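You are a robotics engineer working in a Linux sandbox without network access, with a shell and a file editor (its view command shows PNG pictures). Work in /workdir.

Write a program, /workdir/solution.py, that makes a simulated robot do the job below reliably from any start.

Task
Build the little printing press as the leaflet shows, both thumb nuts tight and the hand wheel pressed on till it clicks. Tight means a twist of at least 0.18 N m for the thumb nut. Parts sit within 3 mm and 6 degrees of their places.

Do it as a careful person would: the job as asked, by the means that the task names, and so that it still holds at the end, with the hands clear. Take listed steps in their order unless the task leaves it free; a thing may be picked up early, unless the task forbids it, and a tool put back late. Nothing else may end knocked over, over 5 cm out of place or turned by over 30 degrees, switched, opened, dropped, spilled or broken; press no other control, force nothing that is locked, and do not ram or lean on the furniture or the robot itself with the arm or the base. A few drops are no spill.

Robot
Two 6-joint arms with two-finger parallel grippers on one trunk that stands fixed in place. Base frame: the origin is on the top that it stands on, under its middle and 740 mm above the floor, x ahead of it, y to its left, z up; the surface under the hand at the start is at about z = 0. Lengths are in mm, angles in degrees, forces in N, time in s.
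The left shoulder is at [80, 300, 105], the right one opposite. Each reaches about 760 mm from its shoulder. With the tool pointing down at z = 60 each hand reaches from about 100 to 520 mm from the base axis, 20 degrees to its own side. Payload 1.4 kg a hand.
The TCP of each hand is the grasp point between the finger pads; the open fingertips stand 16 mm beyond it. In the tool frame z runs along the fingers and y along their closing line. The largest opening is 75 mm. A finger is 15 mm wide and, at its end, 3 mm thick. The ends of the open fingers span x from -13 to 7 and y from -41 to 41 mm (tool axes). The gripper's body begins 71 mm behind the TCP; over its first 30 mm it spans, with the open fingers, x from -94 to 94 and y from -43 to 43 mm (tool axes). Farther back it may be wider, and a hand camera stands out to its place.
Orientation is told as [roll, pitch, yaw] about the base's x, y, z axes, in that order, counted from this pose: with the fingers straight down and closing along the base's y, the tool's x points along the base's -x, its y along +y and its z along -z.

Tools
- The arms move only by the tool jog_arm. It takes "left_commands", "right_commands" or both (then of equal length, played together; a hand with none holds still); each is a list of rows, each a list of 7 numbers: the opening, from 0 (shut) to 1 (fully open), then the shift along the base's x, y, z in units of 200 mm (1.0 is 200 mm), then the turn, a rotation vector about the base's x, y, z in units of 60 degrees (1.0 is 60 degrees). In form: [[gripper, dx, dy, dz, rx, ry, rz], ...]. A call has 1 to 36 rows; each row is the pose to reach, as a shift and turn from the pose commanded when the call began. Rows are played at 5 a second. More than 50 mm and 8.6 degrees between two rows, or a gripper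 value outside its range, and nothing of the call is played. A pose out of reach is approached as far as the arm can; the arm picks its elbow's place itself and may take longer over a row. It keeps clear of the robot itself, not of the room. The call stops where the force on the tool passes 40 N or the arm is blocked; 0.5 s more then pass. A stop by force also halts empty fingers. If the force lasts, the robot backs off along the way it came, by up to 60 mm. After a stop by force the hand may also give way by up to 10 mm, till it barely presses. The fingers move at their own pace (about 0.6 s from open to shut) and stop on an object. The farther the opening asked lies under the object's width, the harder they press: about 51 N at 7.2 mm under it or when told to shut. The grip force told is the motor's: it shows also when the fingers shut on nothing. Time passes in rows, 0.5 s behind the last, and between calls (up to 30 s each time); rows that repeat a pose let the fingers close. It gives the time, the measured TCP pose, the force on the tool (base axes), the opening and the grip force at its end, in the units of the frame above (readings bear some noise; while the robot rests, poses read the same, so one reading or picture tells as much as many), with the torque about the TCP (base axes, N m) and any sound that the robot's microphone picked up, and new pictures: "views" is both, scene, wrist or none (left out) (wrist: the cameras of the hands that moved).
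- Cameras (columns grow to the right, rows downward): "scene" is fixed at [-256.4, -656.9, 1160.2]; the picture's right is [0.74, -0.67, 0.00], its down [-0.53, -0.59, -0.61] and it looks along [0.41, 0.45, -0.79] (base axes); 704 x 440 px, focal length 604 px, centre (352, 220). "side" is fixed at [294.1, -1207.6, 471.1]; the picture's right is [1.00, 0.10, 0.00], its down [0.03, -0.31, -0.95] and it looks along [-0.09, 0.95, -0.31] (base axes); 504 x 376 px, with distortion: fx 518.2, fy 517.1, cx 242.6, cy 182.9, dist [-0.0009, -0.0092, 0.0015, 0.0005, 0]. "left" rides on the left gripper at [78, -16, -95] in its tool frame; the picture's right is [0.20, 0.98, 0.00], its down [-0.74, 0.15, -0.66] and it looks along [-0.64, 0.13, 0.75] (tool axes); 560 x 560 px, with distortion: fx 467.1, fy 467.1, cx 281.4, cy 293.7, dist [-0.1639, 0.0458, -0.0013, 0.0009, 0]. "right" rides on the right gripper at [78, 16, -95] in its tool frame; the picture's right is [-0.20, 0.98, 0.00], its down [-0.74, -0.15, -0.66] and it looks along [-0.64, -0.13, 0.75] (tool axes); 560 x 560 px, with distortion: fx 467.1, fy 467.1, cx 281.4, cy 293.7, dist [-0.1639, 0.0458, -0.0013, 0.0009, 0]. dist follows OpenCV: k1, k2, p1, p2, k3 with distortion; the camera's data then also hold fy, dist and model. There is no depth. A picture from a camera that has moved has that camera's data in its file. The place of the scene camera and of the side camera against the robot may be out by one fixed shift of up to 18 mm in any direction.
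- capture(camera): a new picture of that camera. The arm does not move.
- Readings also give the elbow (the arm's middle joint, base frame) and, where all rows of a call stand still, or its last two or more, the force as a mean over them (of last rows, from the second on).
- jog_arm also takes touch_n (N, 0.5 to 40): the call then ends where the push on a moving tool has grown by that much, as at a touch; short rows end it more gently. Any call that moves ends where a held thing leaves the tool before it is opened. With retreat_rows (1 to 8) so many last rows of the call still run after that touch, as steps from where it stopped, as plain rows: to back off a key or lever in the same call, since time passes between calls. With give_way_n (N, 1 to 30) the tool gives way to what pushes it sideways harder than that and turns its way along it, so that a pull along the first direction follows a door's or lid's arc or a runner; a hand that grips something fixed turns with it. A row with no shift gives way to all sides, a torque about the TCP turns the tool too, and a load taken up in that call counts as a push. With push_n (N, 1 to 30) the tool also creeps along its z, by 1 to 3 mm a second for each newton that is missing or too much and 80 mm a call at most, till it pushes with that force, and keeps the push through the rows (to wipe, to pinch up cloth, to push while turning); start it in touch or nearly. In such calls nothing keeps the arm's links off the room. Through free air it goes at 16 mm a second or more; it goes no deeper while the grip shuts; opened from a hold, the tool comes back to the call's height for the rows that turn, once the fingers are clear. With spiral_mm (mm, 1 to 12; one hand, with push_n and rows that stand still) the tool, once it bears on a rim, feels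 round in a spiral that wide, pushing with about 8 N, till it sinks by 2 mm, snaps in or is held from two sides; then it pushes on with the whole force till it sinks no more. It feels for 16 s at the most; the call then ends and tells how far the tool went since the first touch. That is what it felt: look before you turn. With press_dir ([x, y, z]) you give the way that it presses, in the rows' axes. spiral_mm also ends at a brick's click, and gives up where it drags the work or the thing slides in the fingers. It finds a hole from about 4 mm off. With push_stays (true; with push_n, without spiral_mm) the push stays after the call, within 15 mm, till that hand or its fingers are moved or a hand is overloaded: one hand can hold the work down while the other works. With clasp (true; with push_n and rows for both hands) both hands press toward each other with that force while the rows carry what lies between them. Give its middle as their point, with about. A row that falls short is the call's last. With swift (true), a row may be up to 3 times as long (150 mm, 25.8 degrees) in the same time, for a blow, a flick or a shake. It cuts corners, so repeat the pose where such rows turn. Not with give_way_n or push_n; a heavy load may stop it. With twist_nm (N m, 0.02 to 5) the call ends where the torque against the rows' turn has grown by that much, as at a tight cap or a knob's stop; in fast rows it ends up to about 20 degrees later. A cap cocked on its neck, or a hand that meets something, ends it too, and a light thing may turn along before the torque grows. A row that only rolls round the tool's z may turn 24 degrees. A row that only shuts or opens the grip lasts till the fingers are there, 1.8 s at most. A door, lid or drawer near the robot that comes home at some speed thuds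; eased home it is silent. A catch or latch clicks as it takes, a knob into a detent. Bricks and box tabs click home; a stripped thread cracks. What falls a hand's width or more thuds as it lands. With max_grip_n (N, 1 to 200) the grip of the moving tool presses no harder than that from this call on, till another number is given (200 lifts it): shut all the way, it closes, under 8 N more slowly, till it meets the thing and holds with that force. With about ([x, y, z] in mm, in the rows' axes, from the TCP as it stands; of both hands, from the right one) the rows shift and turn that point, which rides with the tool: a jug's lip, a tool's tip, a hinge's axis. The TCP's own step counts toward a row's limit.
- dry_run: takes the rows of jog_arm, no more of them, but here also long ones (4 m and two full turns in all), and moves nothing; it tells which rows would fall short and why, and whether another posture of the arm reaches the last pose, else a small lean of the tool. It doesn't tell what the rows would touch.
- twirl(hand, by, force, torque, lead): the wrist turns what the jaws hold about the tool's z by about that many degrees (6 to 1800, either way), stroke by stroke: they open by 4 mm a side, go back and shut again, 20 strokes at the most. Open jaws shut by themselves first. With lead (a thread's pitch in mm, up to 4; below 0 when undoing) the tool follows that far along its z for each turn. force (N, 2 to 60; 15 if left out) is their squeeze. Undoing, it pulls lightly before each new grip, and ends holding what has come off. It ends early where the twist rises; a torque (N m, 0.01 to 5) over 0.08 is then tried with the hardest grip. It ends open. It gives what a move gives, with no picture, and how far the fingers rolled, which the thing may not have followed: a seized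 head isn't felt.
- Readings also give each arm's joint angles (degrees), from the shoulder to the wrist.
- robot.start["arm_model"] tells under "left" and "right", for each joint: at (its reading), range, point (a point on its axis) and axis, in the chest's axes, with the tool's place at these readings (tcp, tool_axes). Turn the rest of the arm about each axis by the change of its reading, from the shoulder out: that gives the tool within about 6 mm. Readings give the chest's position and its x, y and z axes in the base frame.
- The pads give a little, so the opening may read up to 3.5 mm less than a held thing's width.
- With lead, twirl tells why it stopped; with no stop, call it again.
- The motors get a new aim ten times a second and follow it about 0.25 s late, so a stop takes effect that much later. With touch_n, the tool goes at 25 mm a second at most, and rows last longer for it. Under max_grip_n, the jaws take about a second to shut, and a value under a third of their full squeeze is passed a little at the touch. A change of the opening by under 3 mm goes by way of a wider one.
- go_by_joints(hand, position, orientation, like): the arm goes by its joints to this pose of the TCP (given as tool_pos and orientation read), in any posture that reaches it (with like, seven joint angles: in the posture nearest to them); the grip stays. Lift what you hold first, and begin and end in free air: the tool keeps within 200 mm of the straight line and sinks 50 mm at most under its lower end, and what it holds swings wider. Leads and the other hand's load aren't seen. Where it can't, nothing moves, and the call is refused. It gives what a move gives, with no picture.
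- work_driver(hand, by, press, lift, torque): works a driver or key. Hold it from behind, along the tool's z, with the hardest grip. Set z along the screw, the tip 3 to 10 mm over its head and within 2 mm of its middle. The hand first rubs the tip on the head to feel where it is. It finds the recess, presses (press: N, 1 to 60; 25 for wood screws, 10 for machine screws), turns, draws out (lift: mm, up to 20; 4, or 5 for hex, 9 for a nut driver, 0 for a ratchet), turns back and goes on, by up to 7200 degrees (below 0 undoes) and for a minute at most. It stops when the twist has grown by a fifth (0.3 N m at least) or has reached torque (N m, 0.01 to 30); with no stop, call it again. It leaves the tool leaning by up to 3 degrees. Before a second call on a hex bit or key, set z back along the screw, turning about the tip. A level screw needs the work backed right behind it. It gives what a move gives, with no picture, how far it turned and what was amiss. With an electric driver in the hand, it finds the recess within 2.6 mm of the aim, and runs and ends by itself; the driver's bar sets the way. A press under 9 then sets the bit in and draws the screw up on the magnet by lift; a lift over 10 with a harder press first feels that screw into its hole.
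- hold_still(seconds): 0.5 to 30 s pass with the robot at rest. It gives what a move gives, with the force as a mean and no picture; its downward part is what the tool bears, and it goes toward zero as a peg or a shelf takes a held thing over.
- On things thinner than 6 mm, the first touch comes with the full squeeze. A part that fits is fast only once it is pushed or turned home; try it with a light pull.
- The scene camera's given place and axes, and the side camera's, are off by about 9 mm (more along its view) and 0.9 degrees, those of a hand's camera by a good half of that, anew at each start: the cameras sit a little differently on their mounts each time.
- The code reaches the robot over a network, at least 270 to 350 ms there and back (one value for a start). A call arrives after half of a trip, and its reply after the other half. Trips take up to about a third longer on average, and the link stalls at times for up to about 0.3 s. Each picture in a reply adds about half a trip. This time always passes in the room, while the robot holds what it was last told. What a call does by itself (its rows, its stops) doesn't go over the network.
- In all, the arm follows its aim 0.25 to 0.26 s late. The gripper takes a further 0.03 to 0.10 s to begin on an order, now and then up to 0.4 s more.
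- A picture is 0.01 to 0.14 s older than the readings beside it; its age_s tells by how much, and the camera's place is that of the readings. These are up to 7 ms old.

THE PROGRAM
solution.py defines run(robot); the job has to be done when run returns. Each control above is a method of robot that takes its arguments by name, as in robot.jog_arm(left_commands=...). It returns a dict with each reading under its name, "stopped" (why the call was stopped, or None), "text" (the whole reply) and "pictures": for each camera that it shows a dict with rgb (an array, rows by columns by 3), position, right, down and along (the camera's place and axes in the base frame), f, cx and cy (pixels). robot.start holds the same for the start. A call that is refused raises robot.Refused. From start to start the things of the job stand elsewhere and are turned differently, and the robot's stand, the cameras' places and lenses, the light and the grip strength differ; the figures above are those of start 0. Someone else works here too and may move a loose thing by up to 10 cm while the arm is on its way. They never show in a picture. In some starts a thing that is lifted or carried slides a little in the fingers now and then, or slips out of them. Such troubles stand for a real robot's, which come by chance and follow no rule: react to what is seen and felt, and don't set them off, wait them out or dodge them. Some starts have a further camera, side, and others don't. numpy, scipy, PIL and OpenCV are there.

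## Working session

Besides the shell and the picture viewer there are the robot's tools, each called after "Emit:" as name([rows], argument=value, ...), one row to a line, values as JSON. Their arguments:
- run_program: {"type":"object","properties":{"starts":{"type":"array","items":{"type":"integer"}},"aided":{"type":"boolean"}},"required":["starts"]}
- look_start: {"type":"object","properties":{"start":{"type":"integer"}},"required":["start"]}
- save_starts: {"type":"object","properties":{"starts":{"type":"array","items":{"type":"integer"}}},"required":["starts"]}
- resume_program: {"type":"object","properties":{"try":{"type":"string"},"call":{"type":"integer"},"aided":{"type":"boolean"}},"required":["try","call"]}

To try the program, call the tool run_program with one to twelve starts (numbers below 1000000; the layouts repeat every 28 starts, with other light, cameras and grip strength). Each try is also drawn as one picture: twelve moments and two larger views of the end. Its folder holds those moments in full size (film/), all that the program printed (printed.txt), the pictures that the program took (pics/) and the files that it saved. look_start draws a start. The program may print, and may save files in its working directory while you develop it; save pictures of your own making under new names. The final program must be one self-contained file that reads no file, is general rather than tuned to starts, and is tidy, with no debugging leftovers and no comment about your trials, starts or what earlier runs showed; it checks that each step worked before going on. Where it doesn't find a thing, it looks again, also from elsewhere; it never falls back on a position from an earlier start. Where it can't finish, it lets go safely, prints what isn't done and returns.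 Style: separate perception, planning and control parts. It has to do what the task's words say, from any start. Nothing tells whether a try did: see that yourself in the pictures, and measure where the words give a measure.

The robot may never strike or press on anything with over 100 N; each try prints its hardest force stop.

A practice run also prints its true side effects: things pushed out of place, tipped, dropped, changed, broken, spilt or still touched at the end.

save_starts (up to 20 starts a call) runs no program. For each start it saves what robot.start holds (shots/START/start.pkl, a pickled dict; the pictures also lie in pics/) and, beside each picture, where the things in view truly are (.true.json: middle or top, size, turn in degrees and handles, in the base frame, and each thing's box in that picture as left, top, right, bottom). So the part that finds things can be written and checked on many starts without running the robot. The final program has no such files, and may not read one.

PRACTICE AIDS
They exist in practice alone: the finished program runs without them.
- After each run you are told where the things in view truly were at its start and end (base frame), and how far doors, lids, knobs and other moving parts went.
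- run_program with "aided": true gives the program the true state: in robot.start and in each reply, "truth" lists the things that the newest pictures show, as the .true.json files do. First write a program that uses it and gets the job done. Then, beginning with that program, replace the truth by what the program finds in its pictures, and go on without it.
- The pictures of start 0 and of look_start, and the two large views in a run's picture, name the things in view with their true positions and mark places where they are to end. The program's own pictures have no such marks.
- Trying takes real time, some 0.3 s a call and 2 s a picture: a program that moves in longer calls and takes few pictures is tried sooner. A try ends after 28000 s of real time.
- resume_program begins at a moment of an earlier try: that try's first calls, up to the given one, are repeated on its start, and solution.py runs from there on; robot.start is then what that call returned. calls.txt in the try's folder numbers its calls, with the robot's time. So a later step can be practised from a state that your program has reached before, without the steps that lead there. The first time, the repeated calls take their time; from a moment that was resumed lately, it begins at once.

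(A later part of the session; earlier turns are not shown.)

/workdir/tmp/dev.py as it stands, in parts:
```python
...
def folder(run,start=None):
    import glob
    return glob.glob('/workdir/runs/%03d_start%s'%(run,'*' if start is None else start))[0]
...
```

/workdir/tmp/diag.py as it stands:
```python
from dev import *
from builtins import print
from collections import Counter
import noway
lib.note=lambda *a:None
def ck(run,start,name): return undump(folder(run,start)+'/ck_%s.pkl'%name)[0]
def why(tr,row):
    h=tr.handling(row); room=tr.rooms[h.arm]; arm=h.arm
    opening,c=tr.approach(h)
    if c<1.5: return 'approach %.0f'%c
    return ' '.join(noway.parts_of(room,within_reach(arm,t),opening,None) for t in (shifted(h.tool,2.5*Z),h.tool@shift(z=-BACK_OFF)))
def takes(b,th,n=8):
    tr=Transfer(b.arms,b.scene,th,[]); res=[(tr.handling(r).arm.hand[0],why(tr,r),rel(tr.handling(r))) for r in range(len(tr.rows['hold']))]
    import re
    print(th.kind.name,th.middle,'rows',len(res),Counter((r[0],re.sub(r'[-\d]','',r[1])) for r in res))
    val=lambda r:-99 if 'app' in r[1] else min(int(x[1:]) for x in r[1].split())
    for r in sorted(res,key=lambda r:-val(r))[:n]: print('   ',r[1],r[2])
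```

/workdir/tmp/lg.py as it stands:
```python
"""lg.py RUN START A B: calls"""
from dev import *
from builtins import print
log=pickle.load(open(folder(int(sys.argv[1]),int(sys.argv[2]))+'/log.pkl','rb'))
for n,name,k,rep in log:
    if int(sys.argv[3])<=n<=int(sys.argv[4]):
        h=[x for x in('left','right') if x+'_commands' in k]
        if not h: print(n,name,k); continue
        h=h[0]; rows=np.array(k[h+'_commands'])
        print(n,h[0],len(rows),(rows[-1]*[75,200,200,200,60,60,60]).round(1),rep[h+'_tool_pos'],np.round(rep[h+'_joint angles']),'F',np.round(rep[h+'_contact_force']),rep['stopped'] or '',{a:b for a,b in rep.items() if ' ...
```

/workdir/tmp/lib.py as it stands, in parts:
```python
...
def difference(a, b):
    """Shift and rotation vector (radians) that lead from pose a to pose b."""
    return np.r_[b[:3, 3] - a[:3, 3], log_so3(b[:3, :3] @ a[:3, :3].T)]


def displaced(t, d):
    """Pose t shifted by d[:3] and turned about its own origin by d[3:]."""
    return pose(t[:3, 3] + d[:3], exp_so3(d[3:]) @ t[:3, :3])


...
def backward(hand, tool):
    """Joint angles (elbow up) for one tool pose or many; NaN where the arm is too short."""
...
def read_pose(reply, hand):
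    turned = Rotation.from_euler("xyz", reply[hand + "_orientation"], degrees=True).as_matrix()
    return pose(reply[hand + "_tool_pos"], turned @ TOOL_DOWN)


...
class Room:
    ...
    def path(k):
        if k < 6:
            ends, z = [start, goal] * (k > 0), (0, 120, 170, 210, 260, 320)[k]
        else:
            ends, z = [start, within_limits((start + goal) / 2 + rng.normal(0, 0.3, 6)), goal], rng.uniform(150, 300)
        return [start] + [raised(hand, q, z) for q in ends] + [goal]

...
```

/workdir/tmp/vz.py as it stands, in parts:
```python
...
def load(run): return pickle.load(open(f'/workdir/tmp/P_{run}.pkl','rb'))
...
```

```bash
cd /workdir/tmp; export OMP_NUM_THREADS=1; cat > d17.py <<'E'
from diag import *
run,st,N=map(int,sys.argv[1:4]); log=pickle.load(open(folder(run,st)+'/log.pkl','rb')); last=None
for n,name,k,rep in log:
    if n==N:
        h='left' if 'left_commands' in k else 'right'; o=read_pose(last,h)
        for r in k[h+'_commands'][-8:]: print(np.degrees(backward(h,displaced(o,np.array(r[1:])*ROW_UNITS))).round(1))
        print(rep['text'][:600])
    if 'left_tool_pos' in rep: last=rep
E
python3 d17.py 30 112 513; sed -n '148,230p' ../runs/030_start112/dev.txt | cut -c1-210 | grep -v "in hand\| frame \|PRINT"; python3 - <<'E'
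import sys; sys.path.insert(0,'/workdir/tmp')
from diag import *
log=pickle.load(open(folder(30,112)+'/log.pkl','rb'))
print([(n,rep['stopped']) for n,name,k,rep in log if rep.get('stopped') and 'torque' not in rep['stopped']])
E
```

```text
[-33.    4.9  80.   84.8  15.5  59.4]
[-33.8   5.1  79.5  85.6  14.8  65.5]
[-34.6   5.4  78.9  86.3  14.2  71.5]
[-35.4   5.6  78.3  87.1  13.4  77.5]
[-36.3   5.9  77.7  87.9  12.6  83.4]
[-37.2   6.1  77.1  88.6  11.7  89.2]
[-38.1   6.3  76.6  89.3  10.8  95.1]
[-39.1   6.5  76.   90.    9.8 100.8]
t: 1202.7
left_tool_pos: [318.8, 115.5, 210.7]
left_orientation: [8.7, -12.0, -127.8]
left_contact_force: [-1.8, 1.2, -1.7]
left_moment: [-0.03, -0.01, -0.01]
left_opening: 74.6
left_grasp_force: 0.0
left_joint angles: [37.0, 5.3, 0.0, 78.6, 87.5, 78.0, -88.9]
left_elbow: [94.4, 274.8, 365.4]
left hand out of reach, approached as far as the arm can: row 26 (row 26: joint 4 at its end (1 is at the shoulder); short by 6.0 mm and 7.0 degrees)
right_tool_pos: [248.8, -366.9, 250.0]
right_orientation: [0.4, -39.9, -20.5]
right_contact_force: [-0.2, 0.5, -0.3]
right_moment: [0.01, 0.0, -0.01]
right_
[393 225/1908s] CK bed0 call 393
[393 225/1908s] BEGIN felt0
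[397 227/1926s]  p105 examine felt pad 2 0.88 319 [-0.1 -0.1 -0.7  1.2 -0.6 -0.1]
[397 232/1936s]  p105 plan ['l tcp[340. 255.  27.] lean37 w56 q[ -9. -24. 152.  17.  -7.  -8.] g[-0. 55. 13.]', 'l tcp[337. 112.  81.] lean38 w56 q[-23.  -4. 121.  47.  34.  59.] g[-0. 55. 13.]']
[400 233/1951s]  p106 pregrasp 0.89 172 [ 0.2  0.  -0.  -0.7  0.1 -0.1]
[405 233/1957s]   !! the fingers have met something on their way
[417 236/1990s]  p110 examine felt pad 2 0.88 371 [-0.   0.   0.1  0.3 -0.   0. ]
[417 238/1992s]  p110 plan ['l tcp[350. 255.  27.] lean38 w56 q[ -9. -21. 150.  15.  -7.  -8.] g[ 0. 45. -9.]', 'l tcp[337. 102.  81.] lean38 w56 q[-25.  -4. 121.  46.  33.  57.] g[ 0. 45. -9.]']
[420 239/2002s]  p111 pregrasp 0.89 172 [ 0.3 -0.  -0.1 -1.   0.1 -0. ]
[425 239/2009s]   !! the fingers have met something on their way
[437 241/2043s]  p115 examine felt pad 2 0.92 346 [ 0.2  0.1 -0.1 -0.9  0.3  0. ]
[437 244/2046s]  p115 plan ['l tcp[446. 255.  31.] lean15 w56 q[ -5.  18. 105.  44.  -2.  -6.] g[  0.  51. -13.]', 'l tcp[339.   7.  85.] lean15 w56 q[-48.  18.  91.  61.  10.  38.] g[  0.  51. -13.]']
[440 244/2055s]  p116 pregrasp 0.95 70 [-0.1  0.  -0.1 -0.1 -0.1  0. ]
[445 244/2061s]   !! the fingers have met something on their way
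[457 246/2091s]  p120 examine felt pad 2 0.87 318 [-0.2 -0.1 -0.   0.7 -0.3 -0. ]
[457 249/2094s]  p120 plan ['l tcp[332. 255.  30.] lean23 w56 q[ -8. -13. 139.  34.  -4.  -8.] g[  0.  63. -12.]', 'l tcp[337. 121.  84.] lean23 w56 q[-30.  -0. 114.  56.  19.  56.] g[  0.  63. -12.]']
[460 249/2106s]  p121 pregrasp 0.9 172 [ 0.1  0.1 -0.  -0.7  0.1 -0. ]
[471 249/2121s]  p121 closed 54.8 56 [ 3.3 -0.4  0.9 -0.  -0.8  0.1]
[477 250/2135s]  p122 plan ['l tcp[337. 117.  85.] lean24 w56 q[-30.  -0. 114.  56.  20.  56.] g[ -0.  60. -13.]']
[496 252/2180s]  p125 set [0. 0. 0.] 9.92 [-3.9  3.7  0. ]
[501 252/2187s]  p125 set [ 2.4 -2.2  0. ] 8.88 [-0.6  1.5  0. ]
[506 252/2193s]  p125 set [ 2.8 -3.2  0. ] 8.69 [0.6 0.7 0. ]
[506 252/2193s]  p125 release 8.69 [0.6 0.7 0. ]
[513 254/2219s]   !! the left arm stopped: left hand out of reach, approached as far as the arm can
[515 254/2224s]  p127 examine felt pad 2 0.92 294 [  -0.2   -4.6   -3.2 -179.8   -5.2    0.1]
[515 254/2224s]  p127 sits [-0.   4.8  0.5] 1.06
[515 255/2225s]  p127 nudge l tcp[340.   9.  85.] lean0 w56 q[-52.  30.  76.  76.  -0.  34.] g[  0.  44. -12.]
[518 256/2233s]  p128 pregrasp 0.95 91 [-0.1  0.3  0.2 -0.2 -0.  -0. ]
[525 256/2244s]  p128 closed 54.6 56 [ 0.2  0.3  0.4 -0.2 -0.3  0.4]
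[526 256/2248s]  p129 slide [-0.6  4.2] -1.02
[531 257/2262s]  p130 slide [0.7 0.2] 0.1
[537 257/2277s]  p131 slide [-0.7  0.5] 0.06
[543 258/2289s]  p132 slide [-0.3  0. ] -0.03
[552 260/2321s]  p134 examine felt pad 2 0.87 383 [  -0.    -0.4   -4.5    4.3 -179.7    0.5]
[552 260/2321s] DONE felt0 [0. 0. 0.] rss 446
[552 260/2321s] CK felt0 call 552
[552 260/2321s] BEGIN black0
[558 263/2339s]  p136 examine black roller 2 0.73 401 [-0.1  0.1  0.1  0.1 -1.5 -0. ]
[558 266/2342s]  p136 plan ['r tcp[ 248. -202.   30.] lean10 w32 q[ 43. -11. 135.  52. -10. -47.] g[ 2.  0. -9.]', 'r tcp[336.  55.  97.] lean17 w32 q[53. 26. 78. 55. -3. 54.] g[ 2.  0. -9.]']
[562 266/2357s]  p137 pregrasp 0.75 199 [-0.1  0.1 -0.2  0.5  0.1 -0. ]
[568 266/2367s]  p137 closed 31.1 32 [-0.2 -0.3 -0.2 -0.2  0.3 -0.1]
[571 266/2375s]  p138 plan ['r tcp[334.  55.  96.] lean17 w32 q[54. 25. 80. 54. -2. 55.] g[ 4. -0. -8.]']
[588 268/2420s]  p141 set [0. 0. 0.] 0.49 [ 0.5 -1.1  0. ]
[594 268/2434s]  p141 set [-0.3  0.7  0. ] 0.49 [-0.8  0.4  0. ]
[600 268/2446s]  p141 set [0.2 0.5 0. ] 0.66 [-0.7 -0.1  0. ]
[600 268/2446s]  p141 release 0.66 [-0.7 -0.1  0. ]
[608 269/2469s]  p143 examine black roller 2 0.77 371 [  2.6   1.2   0.3 165.    3.4  -0.5]
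[608 269/2469s]  p143 sits [-2.6 -1.1  0.3] 0.18
[608 269/2469s]   !! the black roller is not in its place
[616 272/2493s]  p147 examine black roller 2 0.79 370 [  0.1   0.   -0.3 165.    3.5  -0.6]
[616 272/2493s]  p147 sits [-2.7 -1.1 -0. ] 0.1
[616 272/2493s]  p147 plan ['l tcp[337.  58.  97.] lean15 w32 q[-43.  10.  99.  61. -11. -44.] g[ 4.  0. -8.]', 'l tcp[335.  57.  97.] lean15 w32 q[-43.  10.  99.  61. -11. -45.] g[ 4.  0. -8.]']
[620 272/2504s]  p148 pregrasp 0.82 143 [-0.2 -0.   0.5 -0.1  0.9  0. ]
[(359, 'stopped in row 2 (left hand): the force on the tool passed its limit at 40 N (the readings are from after the stop); the commanded pose is now the measured one')]
```

```bash
cd /workdir/tmp; export OMP_NUM_THREADS=1; grep -n "BEGIN bed0" -A32 ../runs/030_start112/dev.txt | cut -c1-200 | grep -v " frame "; python3 lg.py 30 112 354 362; cat > d18.py <<'E'
from diag import *
run,st,a,b=map(int,sys.argv[1:5]); h=sys.argv[5]; log=pickle.load(open(folder(run,st)+'/log.pkl','rb')); cmd=None
for n,name,k,rep in log:
    if h+'_commands' in k:
        m=read_pose(rep,h)
        if cmd is None or rep['stopped'] or any('out of reach' in x for x in rep): cmd=m
        else: cmd=displaced(cmd,np.array(k[h+'_commands'][-1][1:])*ROW_UNITS)
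        if a<=n<=b and len(k[h+'_commands'])>8: print(n,(difference(cmd,m)/RADIANS).round(1),np.degrees(backward(h,m)-backward(h,cmd)).round(1))
        if n==359: print(rep['text'][:700])
E
python3 d18.py 30 112 330 530 left
```

```text
111:[287 202/1510s] BEGIN bed0
112-[293 203/1531s]  p90 examine bed 2 0.78 633 [ 0.5  0.  -1.8  3.   0.2  0.2]
113-[293 203/1532s]  p90 plan ['l tcp[292. 341.  37.] lean7 w12 q[ 22.  -9. 132.  56.  -8. -73.] g[-2. 89. 24.]', 'l tcp[334. 146.  86.] lean7 w12 q[-27.   5. 108.  62.  -4. -29.] g[-2. 89. 24.]']
114-[296 204/1542s]  p91 pregrasp 0.71 199 [ 0.   1.8 -0.1 -2.4  0.2  0. ]
115-[301 204/1552s]  p91 closed 11.6 12 [-0.6 -0.2 -0.5  0.   0.   0.1]
116-[304 204/1562s]  p92 in hand 0.64 137 [-1.1  0.5  0.4 -0.9 -3.2 -0.1] 11.6
117-[304 204/1562s]  p92 plan ['l tcp[335. 146.  85.] lean4 w12 q[-26.   7. 106.  65.  -2. -28.] g[-2. 89. 23.]']
118-[306 205/1577s]  p93 in hand 0.71 139 [-0.6  0.3  1.8  1.2  1.1  0.4] 11.6
120-[312 205/1588s]  p94 in hand 0.71 139 [-0.2  0.1  0.4  0.  -0.2  0.1] 11.6
122-[315 206/1603s]  p94 tap [-0. -0.  0.] 2.9 -2.9 [-0.5  0.1  0. ]
123-[321 207/1634s]  p94 tap [ 0.6 -0.   0. ] 2.9 -2.9 [-0.2 -1.1  0. ]
124-[327 207/1666s]  p94 tap [0.8 0.3 0. ] 2.9 -3.0 [-0.2 -0.2  0. ]
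125-[333 208/1698s]  p94 tap [1.1 0.5 0. ] 2.9 -3.1 [-0.1  0.4  0. ]
126-[339 208/1715s]  p95 in hand 0.53 108 [-0.8  0.1 -0.2 -0.4  6.3 -0.4] 11.6
128-[345 209/1738s]  p95 set [0. 0. 0.] 5.56 [-6.2  2.9  0. ]
129-[351 209/1758s]  p95 set [ 3.7 -1.8  0. ] 5.42 [-5.8  2.6  0. ]
130-[357 209/1775s]  p95 set [ 7.2 -3.3  0. ] 5.44 [-5.3  2.6  0. ]
131-[357 209/1775s]  p95 release 5.44 [-5.3  2.6  0. ]
132-[365 216/1809s]  p97 examine bed 2 0.74 389 [   0.1   -2.7    0.1   -0.3   -0.1 -178.5]
133-[365 216/1809s]  p97 sits [-0.1  2.7  0.1] 1.51
134-[365 216/1809s]  p97 nudge l tcp[332. 143.  86.] lean7 w12 q[-28.   4. 108.  63.  -4. -32.] g[-2. 89. 24.]
135-[368 217/1823s]  p98 pregrasp 0.81 136 [ 0.2 -0.3 -0.1  0.2 -0.1  0.1]
136-[376 217/1836s]  p98 closed 11.6 12 [-0.1 -0.4 -0.7 -0.1 -0.   0. ]
137-[377 217/1839s]  p99 in hand 0.79 117 [-0.4 -0.  -0.7 -0.2 -0.1  0. ] 11.6
139-[377 218/1839s]  p99 slide [-0.5  3.5] -1.56
140-[383 218/1856s]  p100 in hand 0.79 119 [ 0. -0. -0.  0.  0.  0.] 11.6
142-[383 218/1856s]  p100 slide [0.4 0.9] 0.11
143-[385 218/1864s]  p101 in hand 0.79 122 [ 0.1 -0.  -0.1 -0.   0.1  0. ] 11.6
354 l 1 [ 0.  -1.  -0.2  0.  -0.2  0.1  0. ] [295.9, 164.0, 90.3] [ 29.  -2.   0. 114.  57.  96.  31.] F [ 5. -2.  7.]  
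355 l 1 [ 0.   0.5 -0.8  0.3 -0.2  0.  -0. ] [295.9, 164.0, 90.3] [ 29.  -2.   0. 114.  57.  96.  31.] F [ 3. -0.  5.]  
356 l 1 [ 0.   0.5 -0.8  0.3 -0.2  0.  -0. ] [295.9, 163.9, 90.3] [ 29.  -2.   0. 114.  57.  96.  31.] F [3. 1. 4.]  
357 l 6 [ 0.  -0.3  0.1 -5.   0.  -0.  -0. ] [295.9, 163.9, 90.1] [ 29.  -2.   0. 114.  57.  96.  31.] F [4. 0. 9.]  
358 l 6 [ 0.  11.5 -5.6  3.2 -1.4 -2.7  0.1] [296.5, 163.7, 90.1] [ 29.  -2.   0. 114.  56.  96.  31.] F [ 2. -0.  7.]  
359 l 3 [26.  0.  0.  0.  0.  0.  0.] [295.3, 165.5, 86.3] [ 29.  -2.   0. 115.  56.  97.  31.] F [-1.  0. -0.] stopped in row 2 (left hand): the force on the tool passed its limit at 40 N (the readings are from after the stop); the commanded pose is now the measured one 
360 l 16 [26.  25.  -6.5 85.1 -1.8 -6.8  1.6] [315.0, 160.1, 169.5] [29. -3.  0. 97. 69. 98. 32.] F [-2.  1. -1.]  
361 l 17 [ 26.   10.2 -40.   22.6 -38.6  36.7  68.3] [326.6, 119.8, 192.1] [ 12.  -0.   0. 100.  72.  60.  93.] F [ 2. -1.  1.]  
362 l 3 [75.  0.  0.  0.  0.  0.  0.] [326.6, 119.7, 191.8] [ 12.  -0.   0. 100.  72.  60.  93.] F [ 0. -1. -0.]  
334 [ 8.  -0.1 -2.1  0.  -1.   0.4] [ 0.4  0.7 -0.4 -1.2 -0.5  0.1]
t: 888.2
left_tool_pos: [295.3, 165.5, 86.3]
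left_orientation: [-0.3, -13.3, 2.8]
left_contact_force: [-1.0, 0.5, -0.4]
left_mean force: [1.38, 0.53, 7.83]
left_moment: [0.0, -0.11, 0.01]
left_opening: 26.5
left_grasp_force: 0.0
left_joint angles: [29.1, -2.2, 0.0, 114.6, 56.0, 96.7, 31.1]
left_elbow: [66.7, 295.6, 369.7]
right_tool_pos: [248.8, -366.8, 249.9]
right_orientation: [0.4, -39.8, -20.5]
right_contact_force: [0.2, 0.1, 0.4]
right_mean force: [-0.44, 0.23, -0.35]
right_moment: [0.01, -0.03, 0.0]
right_opening: 74.8
right_grasp_force: 0.0
right_joint angles: [-19.5, -34.5, 0.0, 104.6, 70.1, 90.2, 0.7]
right_elbow: [-64.4, -253.0, 322.8]
left joints allow a turn about the tool's z of
360 [-5.3  1.1 -1.9  0.1  0.9 -0.6] [-0.1 -0.4  0.7  0.5  0.5  0.4]
361 [-3.9  0.8 -1.9 -0.7 -0.1 -0.9] [ 0.3 -0.5  1.3 -0.3  0.8  1.3]
364 [-4.1  1.2 -1.2 -0.2  1.3 -0.9] [ 0.5 -0.2  0.2  0.5  1.5  0.9]
367 [-3.8  1.  -2.3  0.4  1.  -0.4] [-0.1  0.2  0.3  0.6  0.2  0.3]
388 [-5.1  1.7 -5.2  0.3  1.7 -0.7] [0.1 0.4 0.8 0.5 0.7 0.7]
389 [-4.3  0.8 -2.8 -0.6 -0.  -0.9] [ 0.3 -0.5  1.4 -0.4  0.7  1.3]
392 [-4.4  1.  -1.3 -0.3  1.1 -0.8] [ 0.2 -0.4  0.4  0.4  1.3  0.6]
394 [-4.3  1.3 -2.1 -0.7 -0.1 -0.7] [ 0.9 -0.3  1.  -0.2  0.8  1.5]
396 [-4.5  0.8 -2.3 -0.7 -0.4 -0.6] [0.9 0.6 0.5 0.5 0.7 2.2]
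399 [-3.5  1.9 -1.   0.2  1.  -0. ] [ 0.4 -0.1 -0.3  1.4  0.2  0.3]
408 [-4.8  1.2 -4.2  0.3  1.4 -0.4] [ 0.4 -0.1  0.2  1.2  0.6  0.6]
409 [-4.3  1.8 -1.7 -0.4  0.2 -0.9] [ 0.7 -0.7  0.9  0.2  1.2  1.2]
412 [-6.4  1.6 -2.6 -0.7 -0.3 -0.5] [ 0.6 -0.9  2.  -0.3  0.6  1.6]
414 [-3.4 -0.4 -1.2 -1.2  0.1 -0.5] [ 0.7 -0.   0.7  0.1  1.2  1.1]
416 [-4.5  1.  -0.8 -0.5 -0.6 -0.4] [0.9 0.1 0.6 0.4 0.7 1.9]
419 [-4.9  1.2 -1.8  0.2  1.1 -0. ] [ 0.1 -0.4  0.   1.4  0.1  0.1]
428 [-4.4  1.9 -3.4  0.4  1.4 -0.5] [ 0.5  0.  -0.1  1.4  0.6  0.8]
429 [-3.9  2.7 -2.8 -0.6  0.1 -0.8] [ 1.  -0.9  1.4 -0.2  1.4  1.3]
432 [-5.4  0.1 -1.7 -0.8 -0.4 -0.4] [ 0.3 -0.9  1.8 -0.5  0.7  1.1]
434 [-4.4  1.1 -1.6 -1.5  0.1 -0.5] [ 1.2 -0.   0.8  0.1  1.6  1.6]
436 [-4.3  2.5 -2.  -0.   1.  -0.3] [0.6 0.3 0.  1.  0.  1. ]
439 [-6.6  1.8 -1.6 -0.1  1.4  0. ] [ 0.3 -0.2  0.4  1.1  0.3  0.2]
448 [-4.2  2.4 -5.   0.8  1.6 -0.2] [ 0.   0.7  0.   1.  -0.5  0.4]
449 [-3.   1.7 -5.  -0.6  0.2 -1. ] [ 0.5 -0.1  1.5 -0.5  0.8  1.6]
452 [-5.1  1.1 -2.7 -0.2  1.2 -0.7] [ 0.2 -0.5  0.7  0.2  1.3  0.5]
454 [-3.8  1.  -0.8 -0.6 -0.5 -0.7] [ 0.8 -0.6  1.  -0.4  0.8  1.4]
456 [-4.1  0.9 -0.7 -0.6 -0.6 -0.3] [0.9 0.1 0.6 0.3 0.7 1.8]
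459 [-2.9  0.2 -0.3  0.3  0.9 -0.1] [-0.1  0.2 -0.3  1.1 -0.1  0. ]
472 [-5.5  1.  -4.1  0.5  1.4 -0.3] [-0.1  0.3  0.4  0.8 -0.2  0.3]
478 [-5.3  2.4 -2.2  1.3 -0.2 -0.3] [-0.7 -1.   1.4 -0.2 -1.3 -0.3]
486 [-4.   2.3  0.3  1.1 -0.6 -0.3] [-0.7 -1.   0.7  0.2 -1.3 -0.1]
509 [-5.7  2.7 -1.9  1.5 -0.7 -0.1] [-0.9 -1.5  1.7 -0.5 -1.8 -0.5]
510 [-4.6  1.6 -1.5  0.   0.9 -0.8] [0.1 0.  0.3 0.8 0.6 0.9]
513 [0. 0. 0. 0. 0. 0.] [0. 0. 0. 0. 0. 0.]
514 [-0.4 -0.5 -0.2  0.3  0.5  0. ] [-0.1  0.5 -0.6  0.6  0.  -0.1]
517 [ 1.9 -0.5 -1.2  0.1  0.3 -0.3] [ 0.2  0.7 -0.7  0.4  0.2  0.5]
```

```bash
cd /workdir; wc -l src/*.py; cat build.py; cat tmp/edit.py
```

```text
Ctx6: Builder/Hands rewritten; tmp/full.py = instrumented full run (solution.py: full(robot[,(run,ck)])), tmp/mock1.py N smoke test.
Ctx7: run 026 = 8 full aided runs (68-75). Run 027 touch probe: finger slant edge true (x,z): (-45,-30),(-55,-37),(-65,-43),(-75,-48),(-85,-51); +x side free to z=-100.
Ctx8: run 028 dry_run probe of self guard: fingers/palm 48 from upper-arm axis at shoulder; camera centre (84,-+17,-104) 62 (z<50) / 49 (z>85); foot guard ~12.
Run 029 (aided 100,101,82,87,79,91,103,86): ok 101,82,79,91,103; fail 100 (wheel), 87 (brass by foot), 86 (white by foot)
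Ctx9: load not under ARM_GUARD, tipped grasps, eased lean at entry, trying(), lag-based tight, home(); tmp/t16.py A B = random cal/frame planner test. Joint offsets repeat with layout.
   113 src/p00_geometry.py
    84 src/p10_kinematics.py
   112 src/p15_shapes.py
   240 src/p16_parts.py
   204 src/p20_camera.py
   156 src/p30_calibration.py
   118 src/p40_fitting.py
    92 src/p50_scene.py
   295 src/p55_finding.py
   254 src/p60_clearance.py
    61 src/p62_survey.py
   348 src/p65_grasps.py
    29 src/p67_strokes.py
   199 src/p70_arm.py
   183 src/p80_eyes.py
   410 src/p85_hands.py
   173 src/p90_builder.py
  3071 total
import glob,sys
parts=[open(f).read().strip('\n') for f in sorted(glob.glob('/workdir/src/p*.py'))]
txt='\n\n\n'.join(parts)+'\n'
open('/workdir/tmp/lib.py','w').write(txt)
if len(sys.argv)>1: open('/workdir/solution.py','w').write(txt)
def sub(fn,a,b,c=1):
    fn='/workdir/'+fn; s=open(fn).read(); assert a in s,(fn,a); open(fn,'w').write(s.replace(a,b,c))
```

```bash
cd /workdir; cat src/p30_calibration.py src/p10_kinematics.py
```

```text
# =============================================================================
# PERCEPTION: what an arm's readings mean in the world
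# =============================================================================
# The world frame lies along the board's grid, near the base frame, with z = 0 on the table.

RADIANS = np.r_[1, 1, 1, [np.pi / 180] * 3]
JOINT_PLAY = np.radians(0.15)


def carried(frame, target):
    """How shifts and turns (degrees) along the axes of a frame displace a target pose."""
    r = frame[:3, :3]
    lever = np.cross(r.T, target[:3, 3] - frame[:3, 3]).T
    return np.block([[r, lever], [np.zeros((3, 3)), r]]) * RADIANS


@dataclass
class Sighting:
    """A camera pose measured on the grid, with the joint readings that belong to it."""
    q: np.ndarray
    play: np.ndarray
    pose: np.ndarray
    noise: np.ndarray


class Calibration:
    """The base pose, joint zeros, sag, play and camera mount of one arm."""

    BASE, ZERO, SAG, PLAY, MOUNT = (slice(k, k + 6) for k in range(0, 30, 6))
    MEAN = np.r_[0, 0, 0, 0, -0.8, 0, np.zeros(6), 0, 0.03, 0.04, 0.2, 0.4, 0, -0.14, [-0.03] * 5, np.zeros(6)]
    SPREAD = np.r_[40, 40, 2.5, 0.3, 0.5, 4, 0.01, 0.7, 0.7, 3.5, 2, 3, 0.001, 0.03, 0.03, 0.1, 0.2, 0.001,
                   0.05, [0.03] * 5, 3.5, 3.5, 9, 0.4, 0.4, 0.4]
    SCATTER = np.diag((np.r_[[0.35] * 3, [0.07] * 3] * RADIANS) ** 2)

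    def __init__(self, hand, nominal_mount):
        self.hand, self.nominal_mount = hand, nominal_mount
        self.finger_sighting = None
        self.forget()

    def forget(self):
        self.values, self.covariance, self.sightings = self.MEAN.copy(), np.diag(self.SPREAD ** 2), []

    @property
    def base(self):
        foot = pose(arm_base(self.hand))
        return foot @ twist(self.values[self.BASE] * RADIANS) @ inverse(foot)

    @property
    def mount(self):
        return self.nominal_mount @ twist(self.values[self.MOUNT] * RADIANS)

    def joint_errors(self, q, play):
        torques = gravity_torques(link_poses(self.hand, q))
        return np.radians(self.values[self.ZERO] + self.values[self.SAG] * torques + self.values[self.PLAY] * play)

    def links(self, q, play=0.0):
        """The true poses of the links at the joint readings q."""
        return self.base @ np.array(link_poses(self.hand, q + self.joint_errors(q, play)))

    def tool(self, q, play=0.0):
        return self.links(q, play)[-1] @ pose(TCP_OFFSET)

    def joints(self, tool):
        """The joint readings at which the tool has this true pose (or these, roughly)."""
        q = backward(self.hand, inverse(self.base) @ tool)
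        if q.ndim > 1 or np.isnan(q).any():
            return q - np.radians(self.values[self.ZERO])
        return q - self.joint_errors(q - np.radians(self.values[self.ZERO]), 0.0)

    def camera(self, q, play):
        """The camera's pose and its slopes by the calibration's values."""
        links = self.links(q, play)
        camera = links[-1] @ pose(TCP_OFFSET) @ self.mount
        joints = np.stack([carried(link, camera)[:, 3:] @ axis for link, axis in zip(links, JOINT_AXES)], 1)
        foot = carried(pose(apply(self.base, arm_base(self.hand))), camera)
        return camera, np.hstack([foot, joints, joints * gravity_torques(links), joints * play,
                                  carried(camera, camera)])

    def refit(self, rounds=1):
        for _ in range(rounds):
            normal, pull = np.diag(self.SPREAD ** -2.0), (self.MEAN - self.values) / self.SPREAD ** 2
            for s in self.sightings:
                camera, slopes = self.camera(s.q, s.play)
                miss, weight = difference(camera, s.pose), np.linalg.inv(s.noise + self.SCATTER)
                if len(self.sightings) > 6:
                    weight = weight / (1 + miss @ weight @ miss / 40)
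                normal += slopes.T @ weight @ slopes
                pull += slopes.T @ weight @ miss
            if self.finger_sighting is not None:
                mount, weight = self.finger_sighting
                slopes = carried(self.mount, self.mount)
                normal[self.MOUNT, self.MOUNT] += slopes.T @ weight @ slopes
                pull[self.MOUNT] += slopes.T @ weight @ difference(self.mount, mount)
            self.covariance = np.linalg.inv(normal)
            self.values = self.values + self.covariance @ pull

    def sight(self, picture, q, play):
        """Measures the camera's pose on the grid, up to whole squares; None if too little of it shows."""
        camera, slopes = self.camera(q, play)
        doubt = np.sqrt(np.diag(slopes @ self.covariance @ slopes.T))
        found = locate_on_grid(grid_line_points(picture), shift(z=-BOARD_TOP) @ camera, doubt[:3].max() > 3)
        if found is None:
            return None
        return Sighting(q, play, shift(z=BOARD_TOP) @ found[0], np.linalg.inv(found[1] + 1e-6 * np.eye(6)))

    def learn(self, sighting):
        """Takes the sighting in if, moved by whole squares, it agrees with what is known."""
        camera, slopes = self.camera(sighting.q, sighting.play)
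        weight = np.linalg.inv(slopes @ self.covariance @ slopes.T + sighting.noise + self.SCATTER)
        nearest = np.round((camera - sighting.pose)[:2, 3] / GRID_PITCH)
        options = [shift(*(nearest + step) * GRID_PITCH) @ sighting.pose
                   for step in itertools.product((-1, 0, 1), repeat=2)]
        surprise = [difference(camera, t) @ weight @ difference(camera, t) for t in options]
        if min(surprise) > 60:
            return False
        sighting.pose = options[int(np.argmin(surprise))]
        self.sightings = self.sightings[:16] + self.sightings[16:][-40:] + [sighting]
        self.refit(3 if len(self.sightings) < 6 else 1)
        return True

    def learn_afresh(self, sightings):
        """Starts from the one sighting that most of the others agree with."""
        def start_from(first):
            self.forget()
            return sum(self.learn(s) for s in sorted(sightings, key=lambda s: np.abs(s.q - first.q).sum()))

        counts = []
        for first in sightings:
            counts.append(start_from(first))
            if counts[-1] >= 0.8 * len(sightings):
                return
        if counts:
            start_from(sightings[int(np.argmax(counts))])

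    def move_world(self, squares):
        for s in self.sightings:
            s.pose = shift(*squares * GRID_PITCH) @ s.pose
        self.values[:2] += squares * GRID_PITCH
        self.refit(2)

    def best_pose(self, q, play, sighting):
        """The camera's pose from the readings and the grid together."""
        camera = self.camera(q, play)[0]
        if not any(sighting is s for s in self.sightings):
            return camera
        gain = self.SCATTER @ np.linalg.inv(self.SCATTER + sighting.noise)
        return displaced(camera, gain @ difference(camera, sighting.pose))


def tie_together(left, right, start):
    """Shifts the right arm's world by whole squares so that both arms agree on it."""
    read = [read_pose(start, c.hand) for c in (left, right)]
    true = [c.tool(backward(c.hand, t))[:3, 3] for c, t in zip((left, right), read)]
    yaw = (left.values[5] + right.values[5]) / 2
    expected = true[0] + apply(turn(Z, yaw), read[1][:3, 3] - read[0][:3, 3])
    right.move_world(np.round((expected - true[1])[:2] / GRID_PITCH))
# =============================================================================
# Kinematics
# =============================================================================

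SIDES = {"left": 1, "right": -1}
LINKS = np.array([[0, 0, 0], [20, 0, 0], [0, 0, 264], [-60, 0, 245], [0, 0, 74], [0, 0, 0]], float)
JOINT_AXES = np.array([Z, Y, Y, Y, X, Z])
SPINS = np.cross(np.eye(3), JOINT_AXES[:, None])
JOINT_LIMITS = np.radians([[-140, -88, 2, -88, -88, -118], [140, 118, 175, 88, 88, 118]])
WRIST = 3
TCP_OFFSET = np.array([44.0, 0.0, 166.3])
LINK_MASSES = [(1, 1.5, (0, 0, 130)), (2, 1.0, (-54, 0, 122)), (3, 0.5, (0, 0, 55)), (4, 0.4, (0, 0, 35)),
               (5, 0.8, (10, 0, 75))]
TOOL_DOWN = np.diag([-1.0, 1.0, -1.0])
MAX_OPENING = 75.0
STIFFNESS = np.array([80, 80, 80, 10, 10, 10.0])     # of the joints, in N m per radian


def arm_base(hand):
    return np.array([59.9, 300.0 * SIDES[hand], 105.0])


def link_poses(hand, q):
    steps = np.tile(np.eye(4), (6, 1, 1))
    steps[:, :3, :3] += np.sin(q)[:, None, None] * SPINS + (1 - np.cos(q))[:, None, None] * (SPINS @ SPINS)
    steps[:, :3, 3] = LINKS
    steps[0, :3, 3] = arm_base(hand)
    return list(itertools.accumulate(steps, np.matmul))


def forward(hand, q):
    return link_poses(hand, q)[-1] @ pose(TCP_OFFSET)


def backward(hand, tool):
    """Joint angles (elbow up) for one tool pose or many; NaN where the arm is too short."""
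    r = tool[..., :3, :3]
    wrist = tool[..., :3, 3] - r @ TCP_OFFSET - arm_base(hand)
    swivel = np.arctan2(wrist[..., 1], wrist[..., 0])
    c, s = np.cos(swivel)[..., None], np.sin(swivel)[..., None]
    ahead, aside = c * r[..., 0, :] + s * r[..., 1, :], c * r[..., 1, :] - s * r[..., 0, :]
    pitch = (np.arctan2(ahead[..., 2], r[..., 2, 2]) + 0.5) % (2 * np.pi) - 0.5
    out = np.hypot(wrist[..., 0], wrist[..., 1]) - LINKS[1, 0] - LINKS[4, 2] * np.sin(pitch)
    up = wrist[..., 2] - LINKS[4, 2] * np.cos(pitch)
    upper, lower = LINKS[2, 2], np.linalg.norm(LINKS[3])
    cosine = (out ** 2 + up ** 2 - upper ** 2 - lower ** 2) / (2 * upper * lower)
    bend = np.arccos(np.where(np.abs(cosine) < 1, cosine, np.nan))
    shoulder = np.arctan2(out, up) - np.arctan2(lower * np.sin(bend), upper + lower * np.cos(bend))
    elbow = bend + np.arctan2(-LINKS[3, 0], LINKS[3, 2])
    return np.stack([swivel, shoulder, elbow, pitch - shoulder - elbow,
                     -np.arcsin(np.clip(aside[..., 2], -1, 1)), np.arctan2(aside[..., 0], aside[..., 1])], -1)


def joint_margin(q):
    """Degrees left to the nearest joint limit; a nearly straight elbow counts as one."""
    margin = np.degrees(np.minimum(q - JOINT_LIMITS[0], JOINT_LIMITS[1] - q))
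    margin[..., 2] = np.minimum(margin[..., 2], (np.degrees(q[..., 2]) - 22) / 2)
    return np.nan_to_num(margin.min(-1), nan=-99.0)


def gravity_torques(links):
    torques = np.zeros(6)
    for link, mass, centre in LINK_MASSES:
        point = apply(links[link], centre)
        for j in range(1, link + 1):
            lever, axis = (point - links[j][:3, 3]) / 1000, links[j][:3, :3] @ JOINT_AXES[j]
            torques[j] += 9.81 * mass * (lever[0] * axis[1] - lever[1] * axis[0])
    return torques


def thrust(links, point, force):
    """How far the joints have to be commanded past their places to push with a force (N) at a point."""
    levers = [np.cross(link[:3, :3] @ axis, point - link[:3, 3]) / 1000 for link, axis in zip(links, JOINT_AXES)]
    return np.array(levers) @ force / STIFFNESS


def read_pose(reply, hand):
    turned = Rotation.from_euler("xyz", reply[hand + "_orientation"], degrees=True).as_matrix()
    return pose(reply[hand + "_tool_pos"], turned @ TOOL_DOWN)


def camera_mount(start, hand):
    """The nominal pose of a hand's camera in its tool frame."""
    return inverse(read_pose(start, hand)) @ Picture(start["pictures"][hand]).pose
```

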